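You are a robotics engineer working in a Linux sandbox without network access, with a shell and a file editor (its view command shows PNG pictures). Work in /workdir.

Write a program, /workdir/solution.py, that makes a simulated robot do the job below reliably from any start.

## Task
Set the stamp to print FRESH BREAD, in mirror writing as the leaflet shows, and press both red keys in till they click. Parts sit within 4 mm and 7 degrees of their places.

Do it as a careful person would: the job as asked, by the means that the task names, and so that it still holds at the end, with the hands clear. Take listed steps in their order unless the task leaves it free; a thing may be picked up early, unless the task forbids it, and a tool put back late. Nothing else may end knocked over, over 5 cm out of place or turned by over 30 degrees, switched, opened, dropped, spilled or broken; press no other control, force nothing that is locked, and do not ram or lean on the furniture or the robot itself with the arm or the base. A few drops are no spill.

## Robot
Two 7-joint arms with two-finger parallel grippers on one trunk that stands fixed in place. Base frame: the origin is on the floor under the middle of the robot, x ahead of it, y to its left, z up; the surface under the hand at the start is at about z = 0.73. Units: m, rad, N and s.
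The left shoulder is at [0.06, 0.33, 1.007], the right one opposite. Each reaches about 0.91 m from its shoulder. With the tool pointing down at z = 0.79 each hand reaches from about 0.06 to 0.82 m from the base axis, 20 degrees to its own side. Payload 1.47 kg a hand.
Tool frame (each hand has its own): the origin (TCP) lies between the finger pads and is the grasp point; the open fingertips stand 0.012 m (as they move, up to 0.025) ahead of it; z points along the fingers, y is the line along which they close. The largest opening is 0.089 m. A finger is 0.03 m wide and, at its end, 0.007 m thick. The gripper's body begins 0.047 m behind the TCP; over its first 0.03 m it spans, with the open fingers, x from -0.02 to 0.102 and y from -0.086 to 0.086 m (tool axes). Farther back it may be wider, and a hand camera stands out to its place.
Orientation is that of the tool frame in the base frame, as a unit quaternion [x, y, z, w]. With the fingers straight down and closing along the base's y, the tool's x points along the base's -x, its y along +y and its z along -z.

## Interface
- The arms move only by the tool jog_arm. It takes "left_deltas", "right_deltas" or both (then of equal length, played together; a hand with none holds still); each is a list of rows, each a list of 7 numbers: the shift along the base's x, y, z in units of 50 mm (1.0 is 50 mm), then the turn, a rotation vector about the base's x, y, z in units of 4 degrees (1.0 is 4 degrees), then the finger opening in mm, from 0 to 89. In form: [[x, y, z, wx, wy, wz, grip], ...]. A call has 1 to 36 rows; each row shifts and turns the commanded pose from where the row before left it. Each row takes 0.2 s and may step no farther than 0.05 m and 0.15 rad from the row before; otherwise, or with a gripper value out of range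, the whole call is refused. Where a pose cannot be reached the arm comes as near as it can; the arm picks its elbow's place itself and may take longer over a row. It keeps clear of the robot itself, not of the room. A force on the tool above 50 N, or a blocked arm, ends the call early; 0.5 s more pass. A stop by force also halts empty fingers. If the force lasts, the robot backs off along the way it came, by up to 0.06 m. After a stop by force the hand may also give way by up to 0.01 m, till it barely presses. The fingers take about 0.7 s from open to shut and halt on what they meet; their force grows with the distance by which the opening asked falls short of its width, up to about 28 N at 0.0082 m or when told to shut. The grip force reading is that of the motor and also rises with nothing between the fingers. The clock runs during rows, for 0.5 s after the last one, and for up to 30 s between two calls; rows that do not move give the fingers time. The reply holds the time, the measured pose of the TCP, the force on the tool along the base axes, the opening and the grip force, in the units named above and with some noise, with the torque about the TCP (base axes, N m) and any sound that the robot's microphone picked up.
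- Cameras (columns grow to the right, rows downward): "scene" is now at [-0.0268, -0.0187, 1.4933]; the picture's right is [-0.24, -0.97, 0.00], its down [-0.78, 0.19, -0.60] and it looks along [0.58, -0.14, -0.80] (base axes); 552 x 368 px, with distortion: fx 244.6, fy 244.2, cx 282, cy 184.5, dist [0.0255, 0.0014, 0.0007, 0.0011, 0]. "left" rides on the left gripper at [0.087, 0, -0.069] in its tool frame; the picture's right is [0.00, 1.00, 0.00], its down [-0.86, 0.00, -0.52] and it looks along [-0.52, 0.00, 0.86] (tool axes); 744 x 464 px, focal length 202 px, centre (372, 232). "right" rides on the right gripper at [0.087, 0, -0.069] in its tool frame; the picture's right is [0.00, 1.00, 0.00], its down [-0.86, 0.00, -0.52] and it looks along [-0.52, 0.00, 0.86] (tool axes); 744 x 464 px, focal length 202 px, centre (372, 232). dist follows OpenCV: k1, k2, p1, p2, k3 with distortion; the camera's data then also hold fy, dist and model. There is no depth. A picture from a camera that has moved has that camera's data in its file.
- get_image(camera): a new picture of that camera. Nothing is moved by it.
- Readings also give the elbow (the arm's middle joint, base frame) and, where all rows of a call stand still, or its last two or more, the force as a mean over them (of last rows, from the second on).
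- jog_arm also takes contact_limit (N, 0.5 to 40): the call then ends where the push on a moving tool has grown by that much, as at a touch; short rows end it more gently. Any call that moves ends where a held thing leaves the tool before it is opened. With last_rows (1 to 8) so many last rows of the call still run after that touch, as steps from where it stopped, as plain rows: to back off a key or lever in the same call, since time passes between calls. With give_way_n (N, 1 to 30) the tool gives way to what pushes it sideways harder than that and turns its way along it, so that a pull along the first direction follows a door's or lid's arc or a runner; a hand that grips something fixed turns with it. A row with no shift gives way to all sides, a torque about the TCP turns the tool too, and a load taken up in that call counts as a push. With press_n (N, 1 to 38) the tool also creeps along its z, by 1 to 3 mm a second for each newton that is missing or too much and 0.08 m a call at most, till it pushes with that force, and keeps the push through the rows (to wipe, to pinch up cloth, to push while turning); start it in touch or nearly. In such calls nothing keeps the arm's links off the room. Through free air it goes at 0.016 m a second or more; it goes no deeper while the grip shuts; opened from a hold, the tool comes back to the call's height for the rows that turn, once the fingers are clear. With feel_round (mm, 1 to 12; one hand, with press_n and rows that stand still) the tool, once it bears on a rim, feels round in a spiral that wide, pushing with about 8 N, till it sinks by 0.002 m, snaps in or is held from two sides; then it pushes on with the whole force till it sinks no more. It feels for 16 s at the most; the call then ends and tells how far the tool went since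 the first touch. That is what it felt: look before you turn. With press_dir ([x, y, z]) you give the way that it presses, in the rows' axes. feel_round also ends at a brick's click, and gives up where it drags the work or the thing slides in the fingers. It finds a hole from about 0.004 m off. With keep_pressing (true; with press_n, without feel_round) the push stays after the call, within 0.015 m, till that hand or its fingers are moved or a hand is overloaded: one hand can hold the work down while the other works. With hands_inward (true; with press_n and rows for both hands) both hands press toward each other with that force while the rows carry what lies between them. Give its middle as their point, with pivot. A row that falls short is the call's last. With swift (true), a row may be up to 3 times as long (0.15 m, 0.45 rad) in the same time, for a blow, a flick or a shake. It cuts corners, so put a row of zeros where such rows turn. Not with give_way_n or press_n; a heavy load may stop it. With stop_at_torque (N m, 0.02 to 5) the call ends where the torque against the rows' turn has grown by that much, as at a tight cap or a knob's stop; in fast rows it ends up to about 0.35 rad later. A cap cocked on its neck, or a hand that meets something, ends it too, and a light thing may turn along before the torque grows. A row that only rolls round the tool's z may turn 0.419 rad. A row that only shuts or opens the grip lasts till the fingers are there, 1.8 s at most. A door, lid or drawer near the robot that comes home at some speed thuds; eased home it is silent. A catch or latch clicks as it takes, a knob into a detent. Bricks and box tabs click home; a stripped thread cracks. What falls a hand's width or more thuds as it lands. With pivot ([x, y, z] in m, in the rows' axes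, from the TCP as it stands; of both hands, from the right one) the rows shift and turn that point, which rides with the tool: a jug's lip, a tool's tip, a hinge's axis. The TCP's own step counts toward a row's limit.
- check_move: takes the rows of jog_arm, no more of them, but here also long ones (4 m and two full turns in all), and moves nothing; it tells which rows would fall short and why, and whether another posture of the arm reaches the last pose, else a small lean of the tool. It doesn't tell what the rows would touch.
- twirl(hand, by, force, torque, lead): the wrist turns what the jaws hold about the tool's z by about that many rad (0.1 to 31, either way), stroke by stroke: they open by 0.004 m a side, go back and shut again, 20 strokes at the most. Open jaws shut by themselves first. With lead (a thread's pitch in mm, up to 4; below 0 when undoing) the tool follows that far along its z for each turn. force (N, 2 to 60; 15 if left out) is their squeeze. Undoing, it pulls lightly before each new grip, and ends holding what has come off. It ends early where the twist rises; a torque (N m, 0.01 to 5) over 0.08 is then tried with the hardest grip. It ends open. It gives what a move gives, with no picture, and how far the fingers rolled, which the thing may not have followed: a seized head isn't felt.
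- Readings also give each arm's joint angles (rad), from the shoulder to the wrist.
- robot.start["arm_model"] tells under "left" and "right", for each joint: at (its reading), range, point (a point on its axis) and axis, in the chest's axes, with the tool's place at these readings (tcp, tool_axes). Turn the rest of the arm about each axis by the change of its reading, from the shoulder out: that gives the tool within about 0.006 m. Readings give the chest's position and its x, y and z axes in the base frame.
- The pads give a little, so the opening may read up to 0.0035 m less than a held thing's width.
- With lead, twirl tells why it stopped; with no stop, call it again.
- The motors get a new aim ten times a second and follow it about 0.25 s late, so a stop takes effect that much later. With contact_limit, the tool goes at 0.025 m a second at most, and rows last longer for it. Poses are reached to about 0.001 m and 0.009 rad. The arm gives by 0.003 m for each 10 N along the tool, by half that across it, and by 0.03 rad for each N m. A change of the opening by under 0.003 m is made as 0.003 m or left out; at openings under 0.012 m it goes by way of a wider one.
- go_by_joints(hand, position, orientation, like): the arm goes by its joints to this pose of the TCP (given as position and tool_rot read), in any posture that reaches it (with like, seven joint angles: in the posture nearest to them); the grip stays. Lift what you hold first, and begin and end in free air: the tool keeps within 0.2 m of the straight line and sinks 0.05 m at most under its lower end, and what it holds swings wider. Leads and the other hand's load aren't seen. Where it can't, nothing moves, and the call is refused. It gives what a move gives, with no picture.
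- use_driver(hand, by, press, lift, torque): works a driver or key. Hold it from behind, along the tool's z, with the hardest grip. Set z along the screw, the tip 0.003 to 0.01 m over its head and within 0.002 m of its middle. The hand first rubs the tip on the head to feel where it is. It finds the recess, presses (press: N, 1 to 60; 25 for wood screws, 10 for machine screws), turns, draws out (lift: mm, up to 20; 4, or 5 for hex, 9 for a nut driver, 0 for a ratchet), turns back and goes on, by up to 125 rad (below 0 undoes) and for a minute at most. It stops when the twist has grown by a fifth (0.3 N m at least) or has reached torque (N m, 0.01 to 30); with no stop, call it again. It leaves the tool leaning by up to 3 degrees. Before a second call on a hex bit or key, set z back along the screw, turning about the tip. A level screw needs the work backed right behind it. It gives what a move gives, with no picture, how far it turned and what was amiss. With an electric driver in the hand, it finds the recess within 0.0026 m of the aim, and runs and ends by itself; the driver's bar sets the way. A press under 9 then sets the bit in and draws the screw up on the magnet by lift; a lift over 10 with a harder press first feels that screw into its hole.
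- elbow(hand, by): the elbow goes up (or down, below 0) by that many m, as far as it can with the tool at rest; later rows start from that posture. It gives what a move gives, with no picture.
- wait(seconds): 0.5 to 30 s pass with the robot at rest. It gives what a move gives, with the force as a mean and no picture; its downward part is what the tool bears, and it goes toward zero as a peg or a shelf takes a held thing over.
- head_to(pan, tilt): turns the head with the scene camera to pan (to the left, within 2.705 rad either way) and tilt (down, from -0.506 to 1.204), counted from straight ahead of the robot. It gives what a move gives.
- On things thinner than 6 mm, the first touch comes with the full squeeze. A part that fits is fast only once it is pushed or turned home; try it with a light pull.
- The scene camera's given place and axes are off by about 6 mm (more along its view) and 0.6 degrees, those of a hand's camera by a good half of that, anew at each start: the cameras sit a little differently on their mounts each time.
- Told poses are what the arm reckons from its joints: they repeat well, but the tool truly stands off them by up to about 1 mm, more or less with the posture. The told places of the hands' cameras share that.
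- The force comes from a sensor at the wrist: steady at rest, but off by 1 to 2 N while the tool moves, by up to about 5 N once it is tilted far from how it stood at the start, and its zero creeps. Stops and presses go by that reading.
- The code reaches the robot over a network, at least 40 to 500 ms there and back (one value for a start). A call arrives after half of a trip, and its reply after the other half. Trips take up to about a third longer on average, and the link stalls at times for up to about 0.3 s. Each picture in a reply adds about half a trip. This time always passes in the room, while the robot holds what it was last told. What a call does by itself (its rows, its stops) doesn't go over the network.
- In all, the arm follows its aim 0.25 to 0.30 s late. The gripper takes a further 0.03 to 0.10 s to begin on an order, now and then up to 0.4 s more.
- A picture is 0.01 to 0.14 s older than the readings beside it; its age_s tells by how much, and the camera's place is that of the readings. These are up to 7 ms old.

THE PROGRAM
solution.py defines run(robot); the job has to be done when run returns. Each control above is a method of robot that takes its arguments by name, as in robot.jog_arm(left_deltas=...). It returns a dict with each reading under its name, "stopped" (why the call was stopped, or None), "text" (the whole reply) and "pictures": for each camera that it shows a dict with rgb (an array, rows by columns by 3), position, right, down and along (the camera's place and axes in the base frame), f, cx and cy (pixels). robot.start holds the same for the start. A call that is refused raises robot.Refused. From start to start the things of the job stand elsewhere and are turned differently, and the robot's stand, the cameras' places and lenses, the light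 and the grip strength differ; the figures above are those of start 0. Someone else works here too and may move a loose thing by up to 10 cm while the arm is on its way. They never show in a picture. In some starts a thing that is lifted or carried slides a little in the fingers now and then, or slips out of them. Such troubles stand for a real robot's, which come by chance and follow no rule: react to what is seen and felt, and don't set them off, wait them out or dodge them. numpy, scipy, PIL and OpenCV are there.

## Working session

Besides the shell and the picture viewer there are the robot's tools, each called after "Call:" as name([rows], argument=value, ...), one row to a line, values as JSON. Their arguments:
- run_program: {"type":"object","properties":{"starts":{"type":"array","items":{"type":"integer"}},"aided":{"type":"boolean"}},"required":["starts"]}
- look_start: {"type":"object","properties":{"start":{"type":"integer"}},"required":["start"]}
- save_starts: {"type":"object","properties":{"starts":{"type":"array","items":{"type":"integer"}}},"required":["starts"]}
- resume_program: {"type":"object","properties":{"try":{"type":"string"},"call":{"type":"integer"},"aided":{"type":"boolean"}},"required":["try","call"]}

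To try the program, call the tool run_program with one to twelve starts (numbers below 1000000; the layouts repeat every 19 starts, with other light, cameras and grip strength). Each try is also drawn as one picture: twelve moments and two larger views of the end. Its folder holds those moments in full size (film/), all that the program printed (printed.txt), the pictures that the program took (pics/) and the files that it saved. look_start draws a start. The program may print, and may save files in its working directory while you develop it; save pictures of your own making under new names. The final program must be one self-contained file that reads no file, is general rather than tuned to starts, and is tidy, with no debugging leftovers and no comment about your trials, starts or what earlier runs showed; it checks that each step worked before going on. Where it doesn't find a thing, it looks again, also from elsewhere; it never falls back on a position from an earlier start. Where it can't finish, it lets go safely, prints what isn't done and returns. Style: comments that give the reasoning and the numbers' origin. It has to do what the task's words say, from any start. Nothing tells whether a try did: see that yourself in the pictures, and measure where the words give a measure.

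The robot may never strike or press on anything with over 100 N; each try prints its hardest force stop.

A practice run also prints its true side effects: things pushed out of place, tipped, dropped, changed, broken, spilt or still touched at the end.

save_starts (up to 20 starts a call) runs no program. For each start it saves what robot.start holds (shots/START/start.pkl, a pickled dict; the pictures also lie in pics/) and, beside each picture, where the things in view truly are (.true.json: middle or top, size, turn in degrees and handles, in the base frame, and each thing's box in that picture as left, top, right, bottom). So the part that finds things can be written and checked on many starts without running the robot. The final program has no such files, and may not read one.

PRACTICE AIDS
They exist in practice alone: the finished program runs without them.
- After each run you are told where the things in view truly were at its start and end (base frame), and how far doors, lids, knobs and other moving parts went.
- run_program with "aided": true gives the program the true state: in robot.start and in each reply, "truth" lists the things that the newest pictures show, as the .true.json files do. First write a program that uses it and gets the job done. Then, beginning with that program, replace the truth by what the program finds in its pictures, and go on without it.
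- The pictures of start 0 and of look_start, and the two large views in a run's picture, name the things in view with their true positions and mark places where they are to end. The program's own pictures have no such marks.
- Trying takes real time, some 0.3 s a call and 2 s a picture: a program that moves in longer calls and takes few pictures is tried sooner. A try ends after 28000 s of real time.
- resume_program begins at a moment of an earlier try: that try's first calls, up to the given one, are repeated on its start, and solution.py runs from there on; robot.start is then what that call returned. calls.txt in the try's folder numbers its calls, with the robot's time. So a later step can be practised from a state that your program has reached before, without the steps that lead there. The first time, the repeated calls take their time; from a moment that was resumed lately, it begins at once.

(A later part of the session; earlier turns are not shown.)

View /workdir/v/odd_a.png

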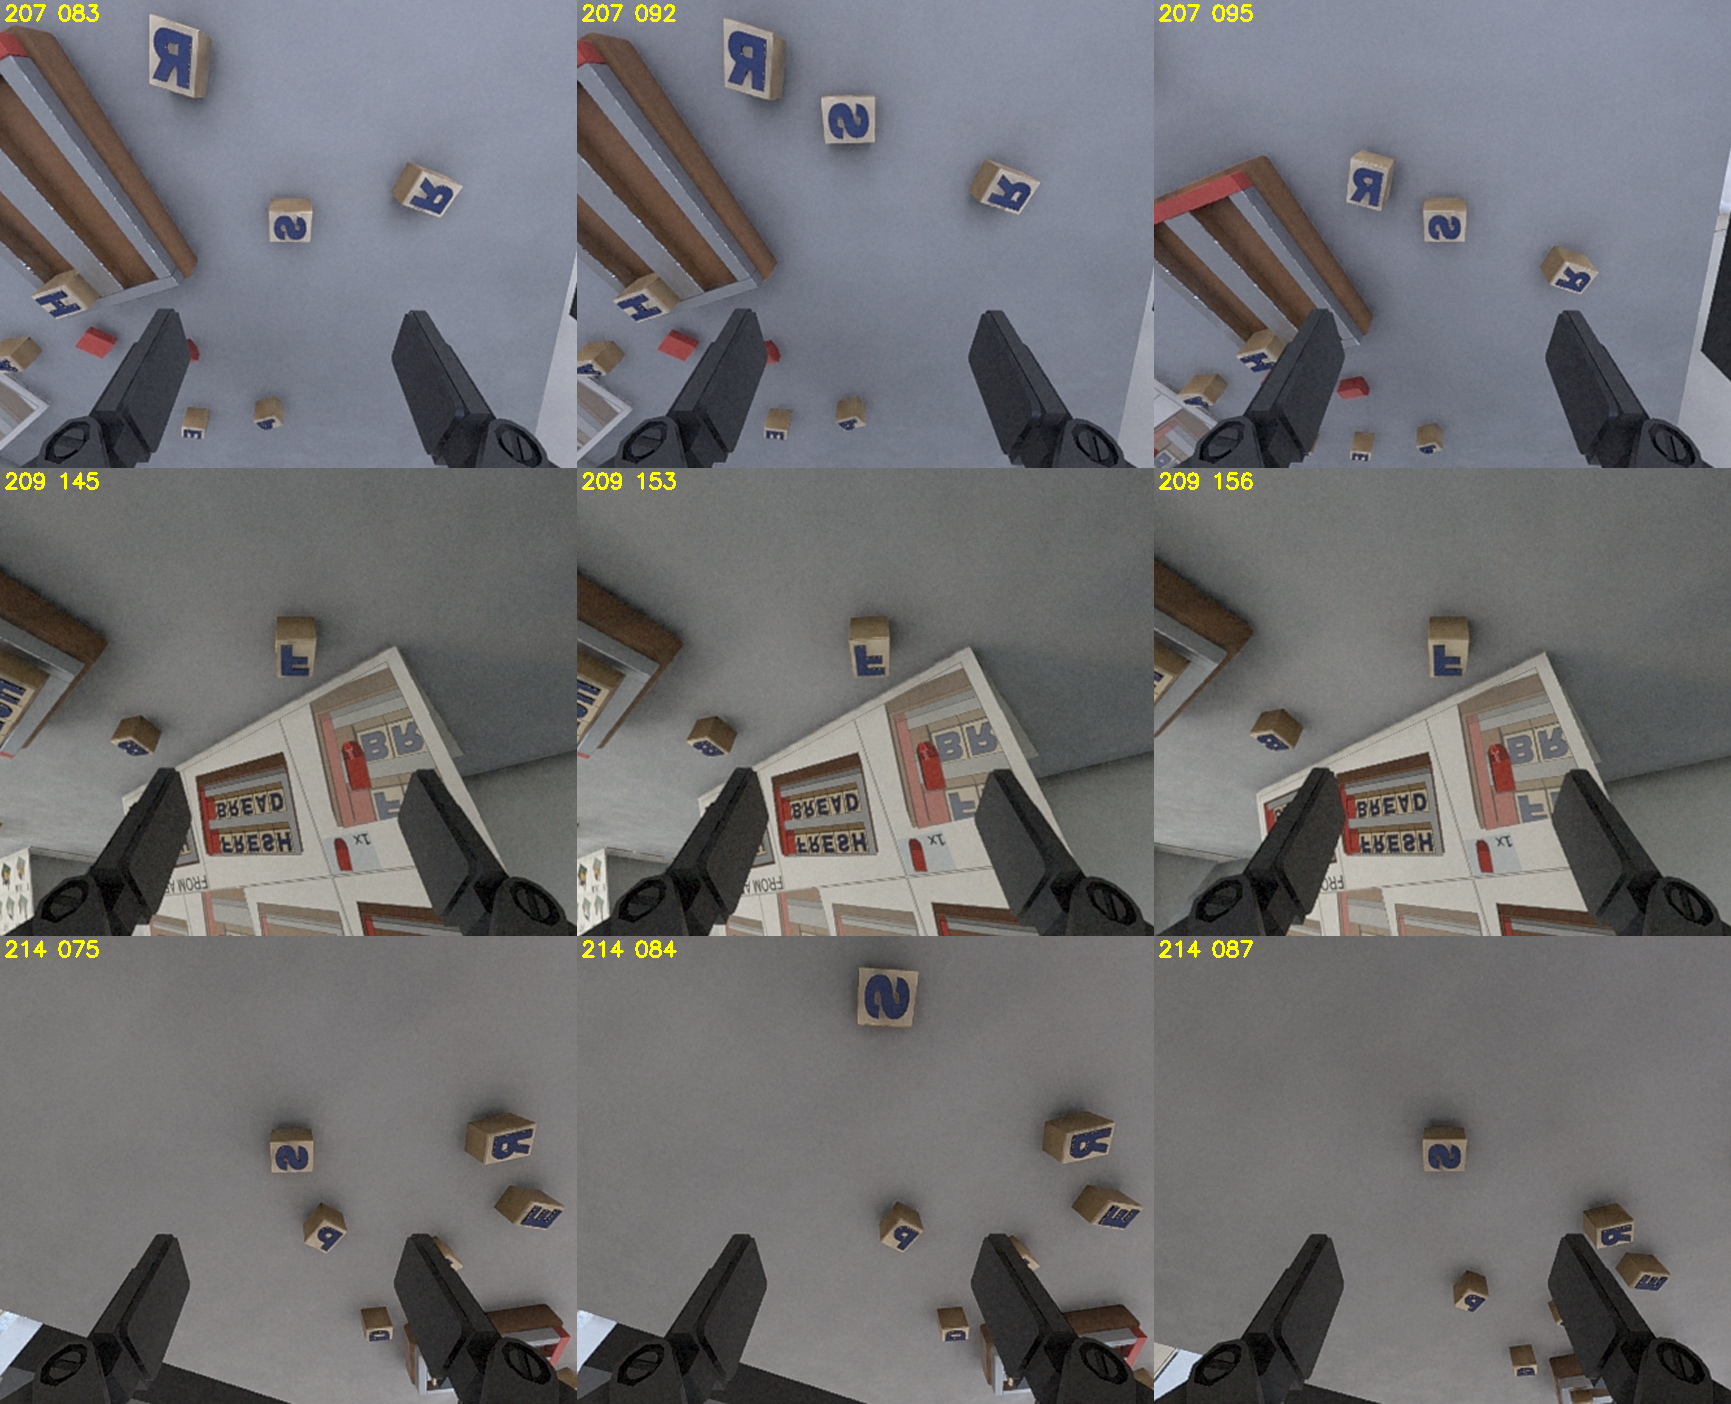

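View /workdir/v/odd_b.png

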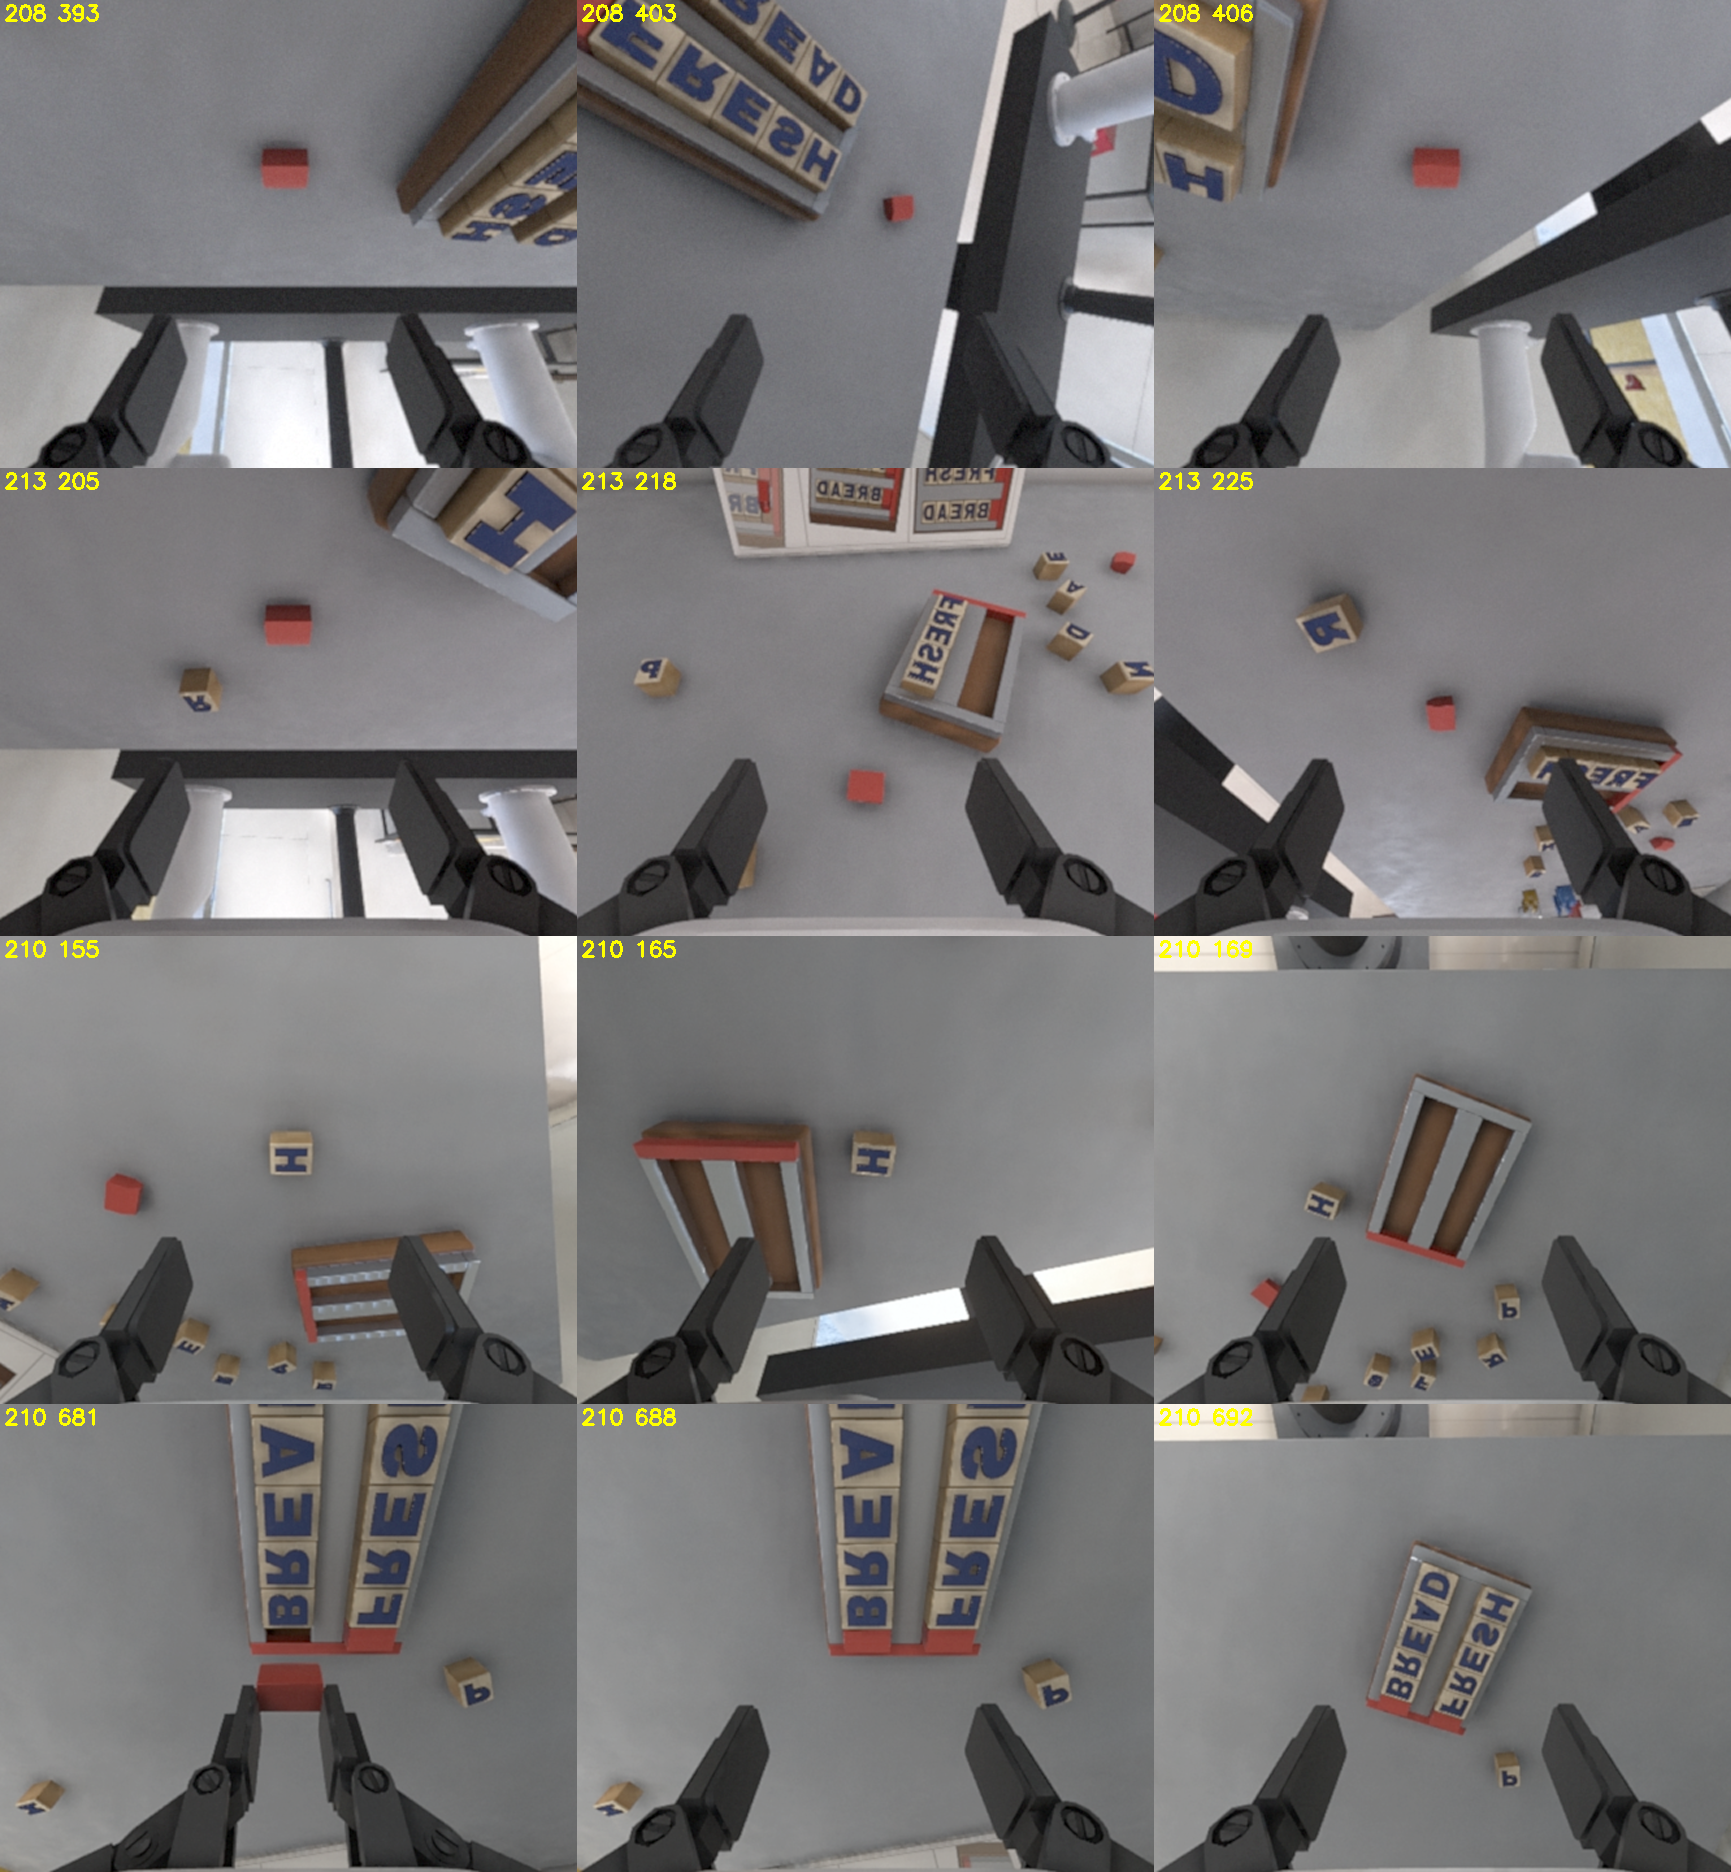

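```bash
cd /workdir && sed -n 1086,1300p solution.py; grep -n "def read_key" -A48 solution.py; grep -n "click" solution.py
```

```text
FLIPS = (-60, 30)
MOST_STOPS = 4                  # off the stamp, two flips, and one to change hands or grasp


def slot_pose(y, index):
    """The place in the stamp's frame of a row's block, counted from the far end, or of its key."""
    if index < 5:
        # Each block has 0.2 mm of play.
        return make_pose((-ROW_END + BLOCK_HALF[0] + 24.2 * MM * index, y, FLOOR + BLOCK_HALF[2]))
    return make_pose((ROW_END - KEY_HALF[0] - 0.4 * MM, y, FLOOR + KEY_HALF[2]))


def finger_pose(turn, lean, width, limits):
    """The tool's pose in a part's frame, leaning from the z of a frame and closing along its y.

    Each of the two limits is (direction, level): the fingertips' edge keeps just above that level.
    """
    axes = (turn @ turned('y', 180 - lean))[:3, :3]
    directions = [direction for direction, _ in limits] + [axes[:, 1]]
    levels = [level + FINGER_HALF_WIDTH * abs(axes[:, 0] @ way) for way, level in limits] + [0]
    return make_pose(np.linalg.solve(directions, levels) - fingertip(width) * axes[:, 2], axes)


def fingertip_corners(part, grasp):
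    """The two ends of the fingertips' edge, in the frame of the part that they hold."""
    tip = fingertip(part.width(grasp))
    return apply(grasp, [(-FINGER_HALF_WIDTH, 0, tip), (FINGER_HALF_WIDTH, 0, tip)])


def pick_opening(part, grasp):
    """A part that has tumbled may lean on something, and then it stands wider."""
    return part.width(grasp) + OPEN_BY * (2 if part.rough else 1)


def slot_grasps(part):
    """Grasps of an upright part that leave the fingers above the rails and off its neighbour."""
    for lean, back in itertools.product(LEANS[:5], (0, 4 * MM)):
        for turn in (np.eye(4), turned('z', 180)):
            # The key goes in last, right beside a block, and its fingers overhang the red wall.
            edge = -part.half[0] + (2 if part.kind == 'key' else 3) * MM + back
            limits = [(np.array([0, 0, 1]), RAIL - FLOOR + 1.5 * MM - part.half[2]),
                      (np.array([1, 0, 0]), edge)]
            yield abs(lean) / 10 + 100 * back, finger_pose(turn, lean, 2 * part.half[1], limits)


def table_grasps(part, pose):
    """Grasps to set a part down again, either as it rests or flipped by a quarter turn."""
    half_height = np.abs(pose[2, :3]) @ part.half
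    levels, leans, shifts, flips = [2.5 * MM - half_height], LEANS, (0, 7, -7), FLIPS
    if pose[2, 3] - half_height > TABLE + 5 * MM:
        # On top of something, a leaning hand would wedge, and the rails may be in the way.
        levels += [level for level in (TABLE + RAIL + 2 * MM - pose[2, 3], -3 * MM, 3 * MM)
                   if levels[0] < level < half_height]
        leans, shifts, flips = LEANS[:5], (0, 7, -7, 13, -13), ()
    for turn, level in itertools.product(BOX_TURNS, levels):
        ahead, closing, up = turn[:3, :3].T
        if pose[2, :3] @ up < 0.9:
            continue
        width, cost = 2 * np.abs(closing) @ part.half, 200 * (level - levels[0])
        for lean, shift in itertools.product(leans, shifts):
            # With a lean, the fingertips' lower corner comes toward the middle, to keep the hold.
            angle = np.radians(lean)
            edge = (shift + 6 * np.sin(angle)) * MM - FINGER_HALF_WIDTH * np.cos(angle)
            yield (cost + abs(lean) / 10 + abs(shift) / 5,
                   finger_pose(turn, lean, width, [(up, level), (ahead, edge)]))
        for lean in flips:
            next_up = np.sign(lean) * -ahead
            yield (2 + (lean > 0), finger_pose(turn, lean, width, [
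                (up, level), (next_up, 2.5 * MM - np.abs(next_up) @ part.half)]))


def in_steps(start, goal, longest):
    """Evenly spaced postures after the start, up to the goal."""
    return np.linspace(start, goal, 2 + int(np.max(np.abs(goal - start) / longest)))[1:]


class Planner:
    """Chooses hands, grasps, places to set a part down, and the arms' ways."""

    def __init__(self, room, arms):
        self.room, self.arms = room, arms
        self.failed = []                # (arm, tool pose) that didn't work and aren't tried again
        self.spots, self.known = [], {}
        self.random = np.random.default_rng(0)

    def other(self, arm):
        return self.arms[1 - self.arms.index(arm)]

    def arms_for(self, point):
        """The nearer arm first; one that is already out gets a head start."""
        return sorted(self.arms, key=lambda arm: np.linalg.norm(point - arm.shoulder)
                      - 0.1 * (np.abs(arm.joints - PARK).max() > 0.1))

    def free_postures(self, arm, pose, with_hand=True):
        """The postures for a pose that keep clear, the most natural one first."""
        joints = arm.postures(pose)
        if len(joints):
            depths = self.room.intrusions(arm, joints, self.other(arm), PARK, with_hand)
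            joints = joints[~depths.any(1)]
        # Little roll in the upper arm keeps the elbow up; after that, a short way counts.
        strain = joints ** 2 @ (0.1, 0, 1, 0, 0.3, 0, 0)
        return joints[np.argsort(strain + 0.02 * np.sum((joints - arm.joints) ** 2, 1))]

    def approach(self, arm, pose, opening, part, gap=FINGER_GAP):
        """The posture from which the hand can go straight down to a pose, or None."""
        if any(arm is tried and distance(pose, at) < 3 * MM and angle_between(pose, at) < 5
               for tried, at in self.failed) or not self.room.hand_fits(pose, opening, part, gap):
            return None
        low = self.free_postures(arm, pose, with_hand=False)
        if not len(low):
            return None
        return next((joints for joints in self.free_postures(arm, hover(pose))
                     if np.abs(low - joints).max(1).min() < 0.45), None)

    def start_search(self, part, slot):
        """Choose some roomy spots within easy reach of a hand, well apart from each other."""
        self.known = {}
        grid = np.array(list(itertools.product(np.arange(0.38, 0.69, 0.02),
                                               np.arange(-0.32, 0.33, 0.02), [TABLE + 0.012])))
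        room = map_value(ndimage.distance_transform_edt(
            (self.room.bare | self.room.explained) & (self.room.heights <= TABLE)) * CELL, grid)
        for box, half in self.room.boxes(part):
            room = np.minimum(room, box_distance(grid, box, half))
        way = sum(np.linalg.norm(grid - pose[:3, 3], axis=1)
                  for pose in (part.pose, self.room.stamp @ slot))
        merit = np.minimum(room, 0.08) - 0.05 * way - 0.2 * np.abs(grid[:, 0] - 0.5)
        self.spots = []
        for i in np.argsort(-merit):
            if room[i] > 0.04 and all(np.linalg.norm(grid[i] - spot) > 0.1 for spot in self.spots):
                self.spots.append(grid[i])
        del self.spots[5:]

    def pick(self, part, slot, most):
        """(arm, grasp, posture) that gets a part to its slot with the fewest stops, or None."""
        self.start_search(part, slot)
        for stops in range(int(part.rough), most + 1):
            if choice := self.pick_within(part, part.pose, slot, stops):
                return choice

    def place(self, arm, slot, fewest=0):
        """(the held part's next pose, posture, whether that is its slot), or None."""
        self.start_search(arm.held, slot)
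        for stops in range(fewest, MOST_STOPS + 1):
            if choice := self.place_within(arm.held, arm, arm.grasp, slot, stops):
                return (*choice, stops == 0)

    def pick_within(self, part, pose, slot, stops):
        """A way to take a part from that pose so that so many stops on the table will do."""
        # Each quarter turn that the part is from upright takes a stop.
        if round(1 - pose[2, 2]) > stops:
            return None
        grasps = table_grasps(part, pose) if stops else slot_grasps(part)
        options = [(cost + 0.5 * rank, arm, grasp) for cost, grasp in grasps
                   for rank, arm in enumerate(self.arms_for(pose[:3, 3]))]
        for _, arm, grasp in sorted(options, key=lambda option: option[0]):
            if stops and not self.next_ups(part, grasp, stops):
                continue
            joints = self.approach(arm, pose @ grasp, pick_opening(part, grasp), part)
            # The closing fingers must not catch a neighbour either.
            if (joints is not None
                    and self.room.hand_fits(pose @ grasp, part.width(grasp), part, 1 * MM)
                    and self.place_within(part, arm, grasp, slot, stops)):
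                return arm, grasp, joints

    def place_within(self, part, arm, grasp, slot, stops):
        """(pose, posture) to put a held part so that so many stops, this one included, will do."""
        opening = part.width(grasp) + OPEN_BY
        if stops == 0:
            seat = self.room.stamp @ slot
            if not self.suits_slot(part, grasp):
                return None
            joints = self.approach(arm, seat @ grasp, opening, part, gap=1 * MM)
            return None if joints is None else (seat, joints)
        for index, spot in enumerate(self.spots):
            for up, yaw in itertools.product(self.next_ups(part, grasp, stops), range(0, 360, 30)):
                state, rest = (index, up, yaw, stops), part.resting(spot, UPS[up], yaw)
                if self.known.get(state, True):
                    joints = self.approach(arm, rest @ grasp, opening, part, gap=3 * FINGER_GAP)
                    if joints is not None:
                        if state not in self.known:
                            self.known[state] = bool(self.pick_within(part, rest, slot, stops - 1))
                        if self.known[state]:
                            return rest, joints

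    @staticmethod
    def suits_slot(part, grasp):
        """Held across its length, about upright, and with the fingertips short of the rails."""
        tips = fingertip_corners(part, grasp)
        return (abs(grasp[1, 1]) > 0.9 and grasp[2, 2] < -0.9
                and tips[:, 2].min() + part.half[2] > RAIL - FLOOR - 1 * MM)

    @staticmethod
    def next_ups(part, grasp, stops):
        """Which UPS a part so held can be set down with, if so many stops are to do."""
        tips = fingertip_corners(part, grasp)
        # The tool has to point downward, with the camera and the fingertips off the table.
        return [index for index, up in enumerate(turn[:3, 2] for turn in UPS)
                if round(1 - up[2]) < stops and grasp[:3, 2] @ up < -0.35
                and grasp[:3, 0] @ up > -0.6 and (tips @ up).min() > -np.abs(up) @ part.half]

    def press(self, key):
        """(arm, tool pose in the key's frame, posture) to set the shut fingertips on a key."""
        for lean, edge, yaw in itertools.product(LEANS[:5], (0, 1, -1), (90, 270, 0, 180)):
            # The tips are 30 mm wide and the block beside the key stands higher than the key,
            # so they press a little toward the red wall, and with their lower corner if they lean.
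            if lean == 0 or edge == np.sign(lean):
                aside = edge * (FINGER_HALF_WIDTH - 6 * MM * (lean == 0))
                touch = (make_pose((2.5 * MM, 0, key.half[2])) @ turned('z', yaw)
                         @ turned('y', 180 - lean) @ make_pose((-aside, 0, -fingertip(0))))
                for arm in self.arms_for(key.pose[:3, 3]):
                    joints = self.approach(arm, key.pose @ touch, 0, key, gap=1.5 * MM)
                    if joints is not None:
                        return arm, touch, joints

    def lookouts(self, point, directions):
622:def read_key(views, middle):
623-    """Try a key in every way that it can rest at that spot.  Returns (misfit in pixels, Part)."""
624-    key, outlines, fits = Part('key'), red_outlines(views, middle), []
625-    if not outlines:
626-        return np.inf, key
627-    # On its side, on its nose, on its head, on one end.
628-    for turn in (turned('y', 90), np.eye(4), turned('y', 180), turned('x', 90)):
629-        for yaw in range(0, 180 if abs(turn[2, 2]) > 0.5 else 360, 45):
630-            key.pose = key.resting(middle, turn, yaw)
631-            fits.append(fit_outline(outlines, key, (8, 8, 0, 0, 0, 30)))
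632-    misfit, key.pose = min(fits, key=lambda fit: fit[0])
633-    rival = min(other for other, pose in fits if pose[:3, 2] @ key.pose[:3, 2] < 0.7)
634-    # The tapered nose shows only in a look along the key's length.
635-    key.doubtful = rival < 1.3 * misfit or all(
636-        abs(view.steepness(middle, key.pose[:3, 1])) < 0.4 for view, _, _ in outlines)
637-    return misfit, key
638-
639-
640-# ---------------------------------------------------------------------------------------------
641-# Finding a part that has tumbled
642-# ---------------------------------------------------------------------------------------------
643-STAMP_BODY = corners(STAMP_HALF * (-1, -1, 0), STAMP_HALF * (1, 1, 2))
644-RED_WALL = corners((ROW_END, -FRAME_HALF_WIDTH, FLOOR), (RED_WALL_BACK, FRAME_HALF_WIDTH, RAIL))
645-
646-
647-class Votes:
648-    """How each pixel of some views votes on whether it shows a missing part."""
649-
650-    def __init__(self, views, kind, stamp, others):
651-        self.views, self.kind = views, kind
652-        # The bodies of the known things, by whether they are red.
653-        known = {True: [apply(stamp, RED_WALL)], False: []}
654-        for part in others:
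655-            known[part.kind == 'key'].append(apply(part.pose, part.corners))
656-        self.body, ink = [], []
657-        for view in views:
658-            if kind == 'key':
659-                vote = np.clip((view.redness - 0.14) / 0.04, -1, 1)
660-            else:
661-                # Closing joins ink and wood; opening drops the false seams at the stamp's edges.
662-                vote = np.maximum(view.woodiness - 0.008, view.blueness - 0.05) / 0.01
663-                vote = ndimage.grey_opening(ndimage.grey_closing(vote.clip(-1, 1), 3), 3)
664-            # A known thing may hide the part, and one of the same colour tells nothing at all.
665-            screened = view.covered(known[kind != 'key'] + [apply(stamp, STAMP_BODY)])
666-            telling = (view.hand | view.covered(known[kind == 'key'])) == 0
667-            self.body.append(telling * np.where(screened, np.maximum(vote, -0.3), vote))
668-            # Ink covers nearly half of a letter's face, so such a face adds up to more than zero.
669-            ink.append(telling * np.where(view.blueness > 0.05, 2, -0.4))
670-        # With running sums along the rows, a walk round an outline adds up all the votes inside.
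164:        self.locked = False             # a key that has clicked
753:        self.clicks = 0                 # how many were heard during this arm's calls
762:        self.clicks += 'snap' in reply['text']
1545:        clicks, count = arm.clicks, len(self.room.loose(kind))
1557:                # A key's test is its click, which comes with the press if it hasn't yet.
1558:                part.locked = arm.clicks > clicks
1673:        """Press a key with the shut fingertips, harder and harder till it clicks."""
1684:        idle, clicks = arm.force[2], arm.clicks
1688:                if arm.clicks > clicks or arm.force[2] - idle > HARDEST_PRESS:
1693:        key.locked = arm.clicks > clicks
1699:            print('A key is all the way down, but no click was heard.')
```

```bash
cd /workdir && cat > solution.py <<'EOF'
def run(robot):
    s = robot.start
    print(s['text'][:600])
EOF
tail -14 runs/026_start210/calls.txt; tail -3 runs/026_start208/calls.txt
```

```text
622 1107.5 s get_image
623 1108.8 s jog_arm
624 1112.0 s jog_arm
625 1114.1 s jog_arm
626 1115.5 s jog_arm
627 1116.4 s jog_arm
628 1118.0 s jog_arm
629 1118.2 s get_image
630 1122.5 s go_by_joints
631 1126.7 s go_by_joints
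632 1127.9 s wait
633 1128.2 s get_image
634 1132.5 s go_by_joints
635 1133.8 s wait
411 628.0 s go_by_joints
412 631.0 s go_by_joints
413 632.1 s wait
```

Call:
resume_program(try="026_start210", call=635)

```text
start 210: the program ran to its end; ended at 1127 s after 0 calls; force stops 0; side effects: none; picture: runs/031_start210/film.png
truly, at the start (base frame, m): word stamp middle [0.573, 0.201, 0.749], turned -18.0 degrees; letter h block middle [0.48, -0.26, 0.744], turned 78.0 degrees; letter s block middle [0.773, 0.167, 0.744], turned 63.0 degrees; letter e block middle [0.477, -0.096, 0.744], turned 92.0 degrees; letter r block middle [0.737, 0.32, 0.744], turned 36.0 degrees; letter f block middle [0.779, 0.229, 0.744], turned -116.0 degrees; letter d block middle [0.669, -0.242, 0.744], turned -95.0 degrees; letter a block middle [0.833, 0.071, 0.744], turned -175.0 degrees; letter e block middle [0.725, 0.233, 0.744], turned 21.0 degrees; letter r block middle [0.628, 0.404, 0.744], turned 53.0 degrees; letter b block middle [0.731, -0.137, 0.744], turned 56.0 degrees; red lock key middle [0.772, -0.278, 0.738], turned 65.0 degrees; red lock key middle [0.642, 0.047, 0.738], turned 127.0 degrees; letter n block middle [0.655, -0.152, 0.744], turned -1.0 degrees; letter p block middle [0.655, 0.334, 0.744], turned -84.0 degrees
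truly, at the end (base frame, m): word stamp middle [0.497, 0.256, 0.749], turned -20.0 degrees; letter h block middle [0.456, -0.054, 0.742], turned -71.0 degrees; letter s block middle [0.474, 0.292, 0.77], turned -20.0 degrees; letter e block middle [0.478, 0.235, 0.77], turned -20.0 degrees; letter r block middle [0.501, 0.226, 0.77], turned -20.0 degrees; letter f block middle [0.662, 0.144, 0.744], turned 166.0 degrees; letter d block middle [0.657, -0.191, 0.744], turned -70.0 degrees; letter a block middle [0.455, 0.243, 0.77], turned -20.0 degrees; letter e block middle [0.636, 0.258, 0.744], turned -171.0 degrees; letter r block middle [0.52, 0.275, 0.77], turned -20.0 degrees; letter b block middle [0.524, 0.218, 0.77], turned -20.0 degrees; red lock key middle [0.545, 0.21, 0.768], turned -20.0 degrees; red lock key middle [0.563, 0.259, 0.768], turned -20.0 degrees; letter p block middle [0.655, 0.334, 0.744], turned -84.0 degrees; brass bearing middle [0.645, -0.445, 0.742], turned -85.0 degrees; brass bearing middle [0.645, -0.51, 0.742], turned -95.0 degrees
time: 1126.5
left_position: [0.3793, 0.3306, 1.0528]
left_tool_rot: [1.0, 0.001, 0.002, -0.001]
left_force: [-0.5, 0.2, 0.4]
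left_mean force: [-0.35, 0.12, 0.24]
left_moment: [-0.03, -0.07, -0.01]
left_opening: 0.0889
left_finger_force: 0.1
left_joint angles: [0.0, -0.55, 0.0, 2.3, -0.003, 1.389, 0.002]
left_elbow: [-0.0481, 0.3301, 1.2837]
right_position: [0.3788, -0.3291, 1.052]
right_tool_rot: [1.0, 0.001, 0.003, 0.0]
right_force: [0.2, 0.2, 1.2]
right_mean force: [0.21, 0.21, 1.28]
right_moment: [-0.03, 0.02, 0.01]
right_opening: 0.0889
right_finger_force: 0.1
right_joint angles: [0.003, -
```

Call:
resume_program(try="026_start208", call=413)

```text
start 208: the program ran to its end; ended at 632 s after 0 calls; force stops 0; side effects: none; picture: runs/032_start208/film.png
truly, at the start (base frame, m): word stamp middle [0.553, -0.027, 0.749], turned -8.0 degrees; letter h block middle [0.759, -0.005, 0.744], turned 167.0 degrees; letter s block middle [0.82, -0.078, 0.744], turned 117.0 degrees; letter e block middle [0.555, -0.335, 0.744], turned -150.0 degrees; letter r block middle [0.655, 0.107, 0.744], turned -80.0 degrees; letter f block middle [0.663, 0.188, 0.744], turned -68.0 degrees; letter d block middle [0.727, -0.382, 0.744], turned -108.0 degrees; letter a block middle [0.416, -0.269, 0.744], turned 46.0 degrees; letter e block middle [0.727, 0.07, 0.744], turned 85.0 degrees; letter r block middle [0.727, 0.258, 0.744], turned 177.0 degrees; letter b block middle [0.703, -0.271, 0.744], turned -163.0 degrees; red lock key middle [0.568, -0.162, 0.738], turned 155.0 degrees; red lock key middle [0.523, 0.103, 0.738], turned 96.0 degrees; letter n block middle [0.605, -0.252, 0.744], turned -1.0 degrees; brass bearing middle [0.595, -0.545, 0.742], turned -85.0 degrees; blue bearing middle [0.67, -0.545, 0.747], turned -94.0 degrees
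truly, at the end (base frame, m): word stamp middle [0.55, -0.026, 0.749], turned -8.0 degrees; letter h block middle [0.497, 0.007, 0.77], turned -8.0 degrees; letter s block middle [0.521, 0.004, 0.77], turned -8.0 degrees; letter e block middle [0.538, -0.05, 0.77], turned -8.0 degrees; letter r block middle [0.569, -0.002, 0.77], turned -8.0 degrees; letter f block middle [0.592, -0.005, 0.77], turned -8.0 degrees; letter d block middle [0.49, -0.044, 0.77], turned -8.0 degrees; letter a block middle [0.514, -0.047, 0.77], turned -8.0 degrees; letter e block middle [0.545, 0.001, 0.77], turned -8.0 degrees; letter r block middle [0.562, -0.054, 0.77], turned -8.0 degrees; letter b block middle [0.586, -0.056, 0.77], turned -8.0 degrees; red lock key middle [0.613, -0.008, 0.768], turned -8.0 degrees; red lock key middle [0.607, -0.06, 0.768], turned 173.0 degrees; letter n block middle [0.605, -0.252, 0.744], turned -1.0 degrees; letter p block middle [0.605, 0.234, 0.744], turned -84.0 degrees; brass bearing middle [0.595, -0.545, 0.742], turned -85.0 degrees
time: 632.1
left_position: [0.3788, 0.3299, 1.0527]
left_tool_rot: [1.0, 0.002, 0.001, -0.002]
left_force: [0.0, 0.3, -0.3]
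left_mean force: [0.14, 0.19, -0.25]
left_moment: [-0.04, 0.02, -0.01]
left_opening: 0.0883
left_finger_force: 0.1
left_joint angles: [0.002, -0.55, 0.0, 2.299, -0.003, 1.391, 0.007]
left_elbow: [-0.0482, 0.3301, 1.2841]
right_position: [0.3789, -0.33, 1.0523]
right_tool_rot: [1.0, 0.002, 0.001, -0.001]
right_force: [0.0, 0.2, 0.4]
right_mean force: [-0.19, 0.17, 0.3]
right_moment: [-0.04, 0.0, 0.0]
right_opening: 0.0888
right_finger_force: 0.1
right_joint angles: [-0.005
```

```bash
cd /workdir && cp final_026.py solution.py && md5sum solution.py runs/026_start210/solution.py && python3 -c "
print([s%19 for s in range(207,219)],[s%19 for s in range(314,326)])"
```

```text
3fe51f628d82d1c1242e967bfff19b4c  solution.py
3fe51f628d82d1c1242e967bfff19b4c  runs/026_start210/solution.py
[17, 18, 0, 1, 2, 3, 4, 5, 6, 7, 8, 9] [10, 11, 12, 13, 14, 15, 16, 17, 18, 0, 1, 2]
```

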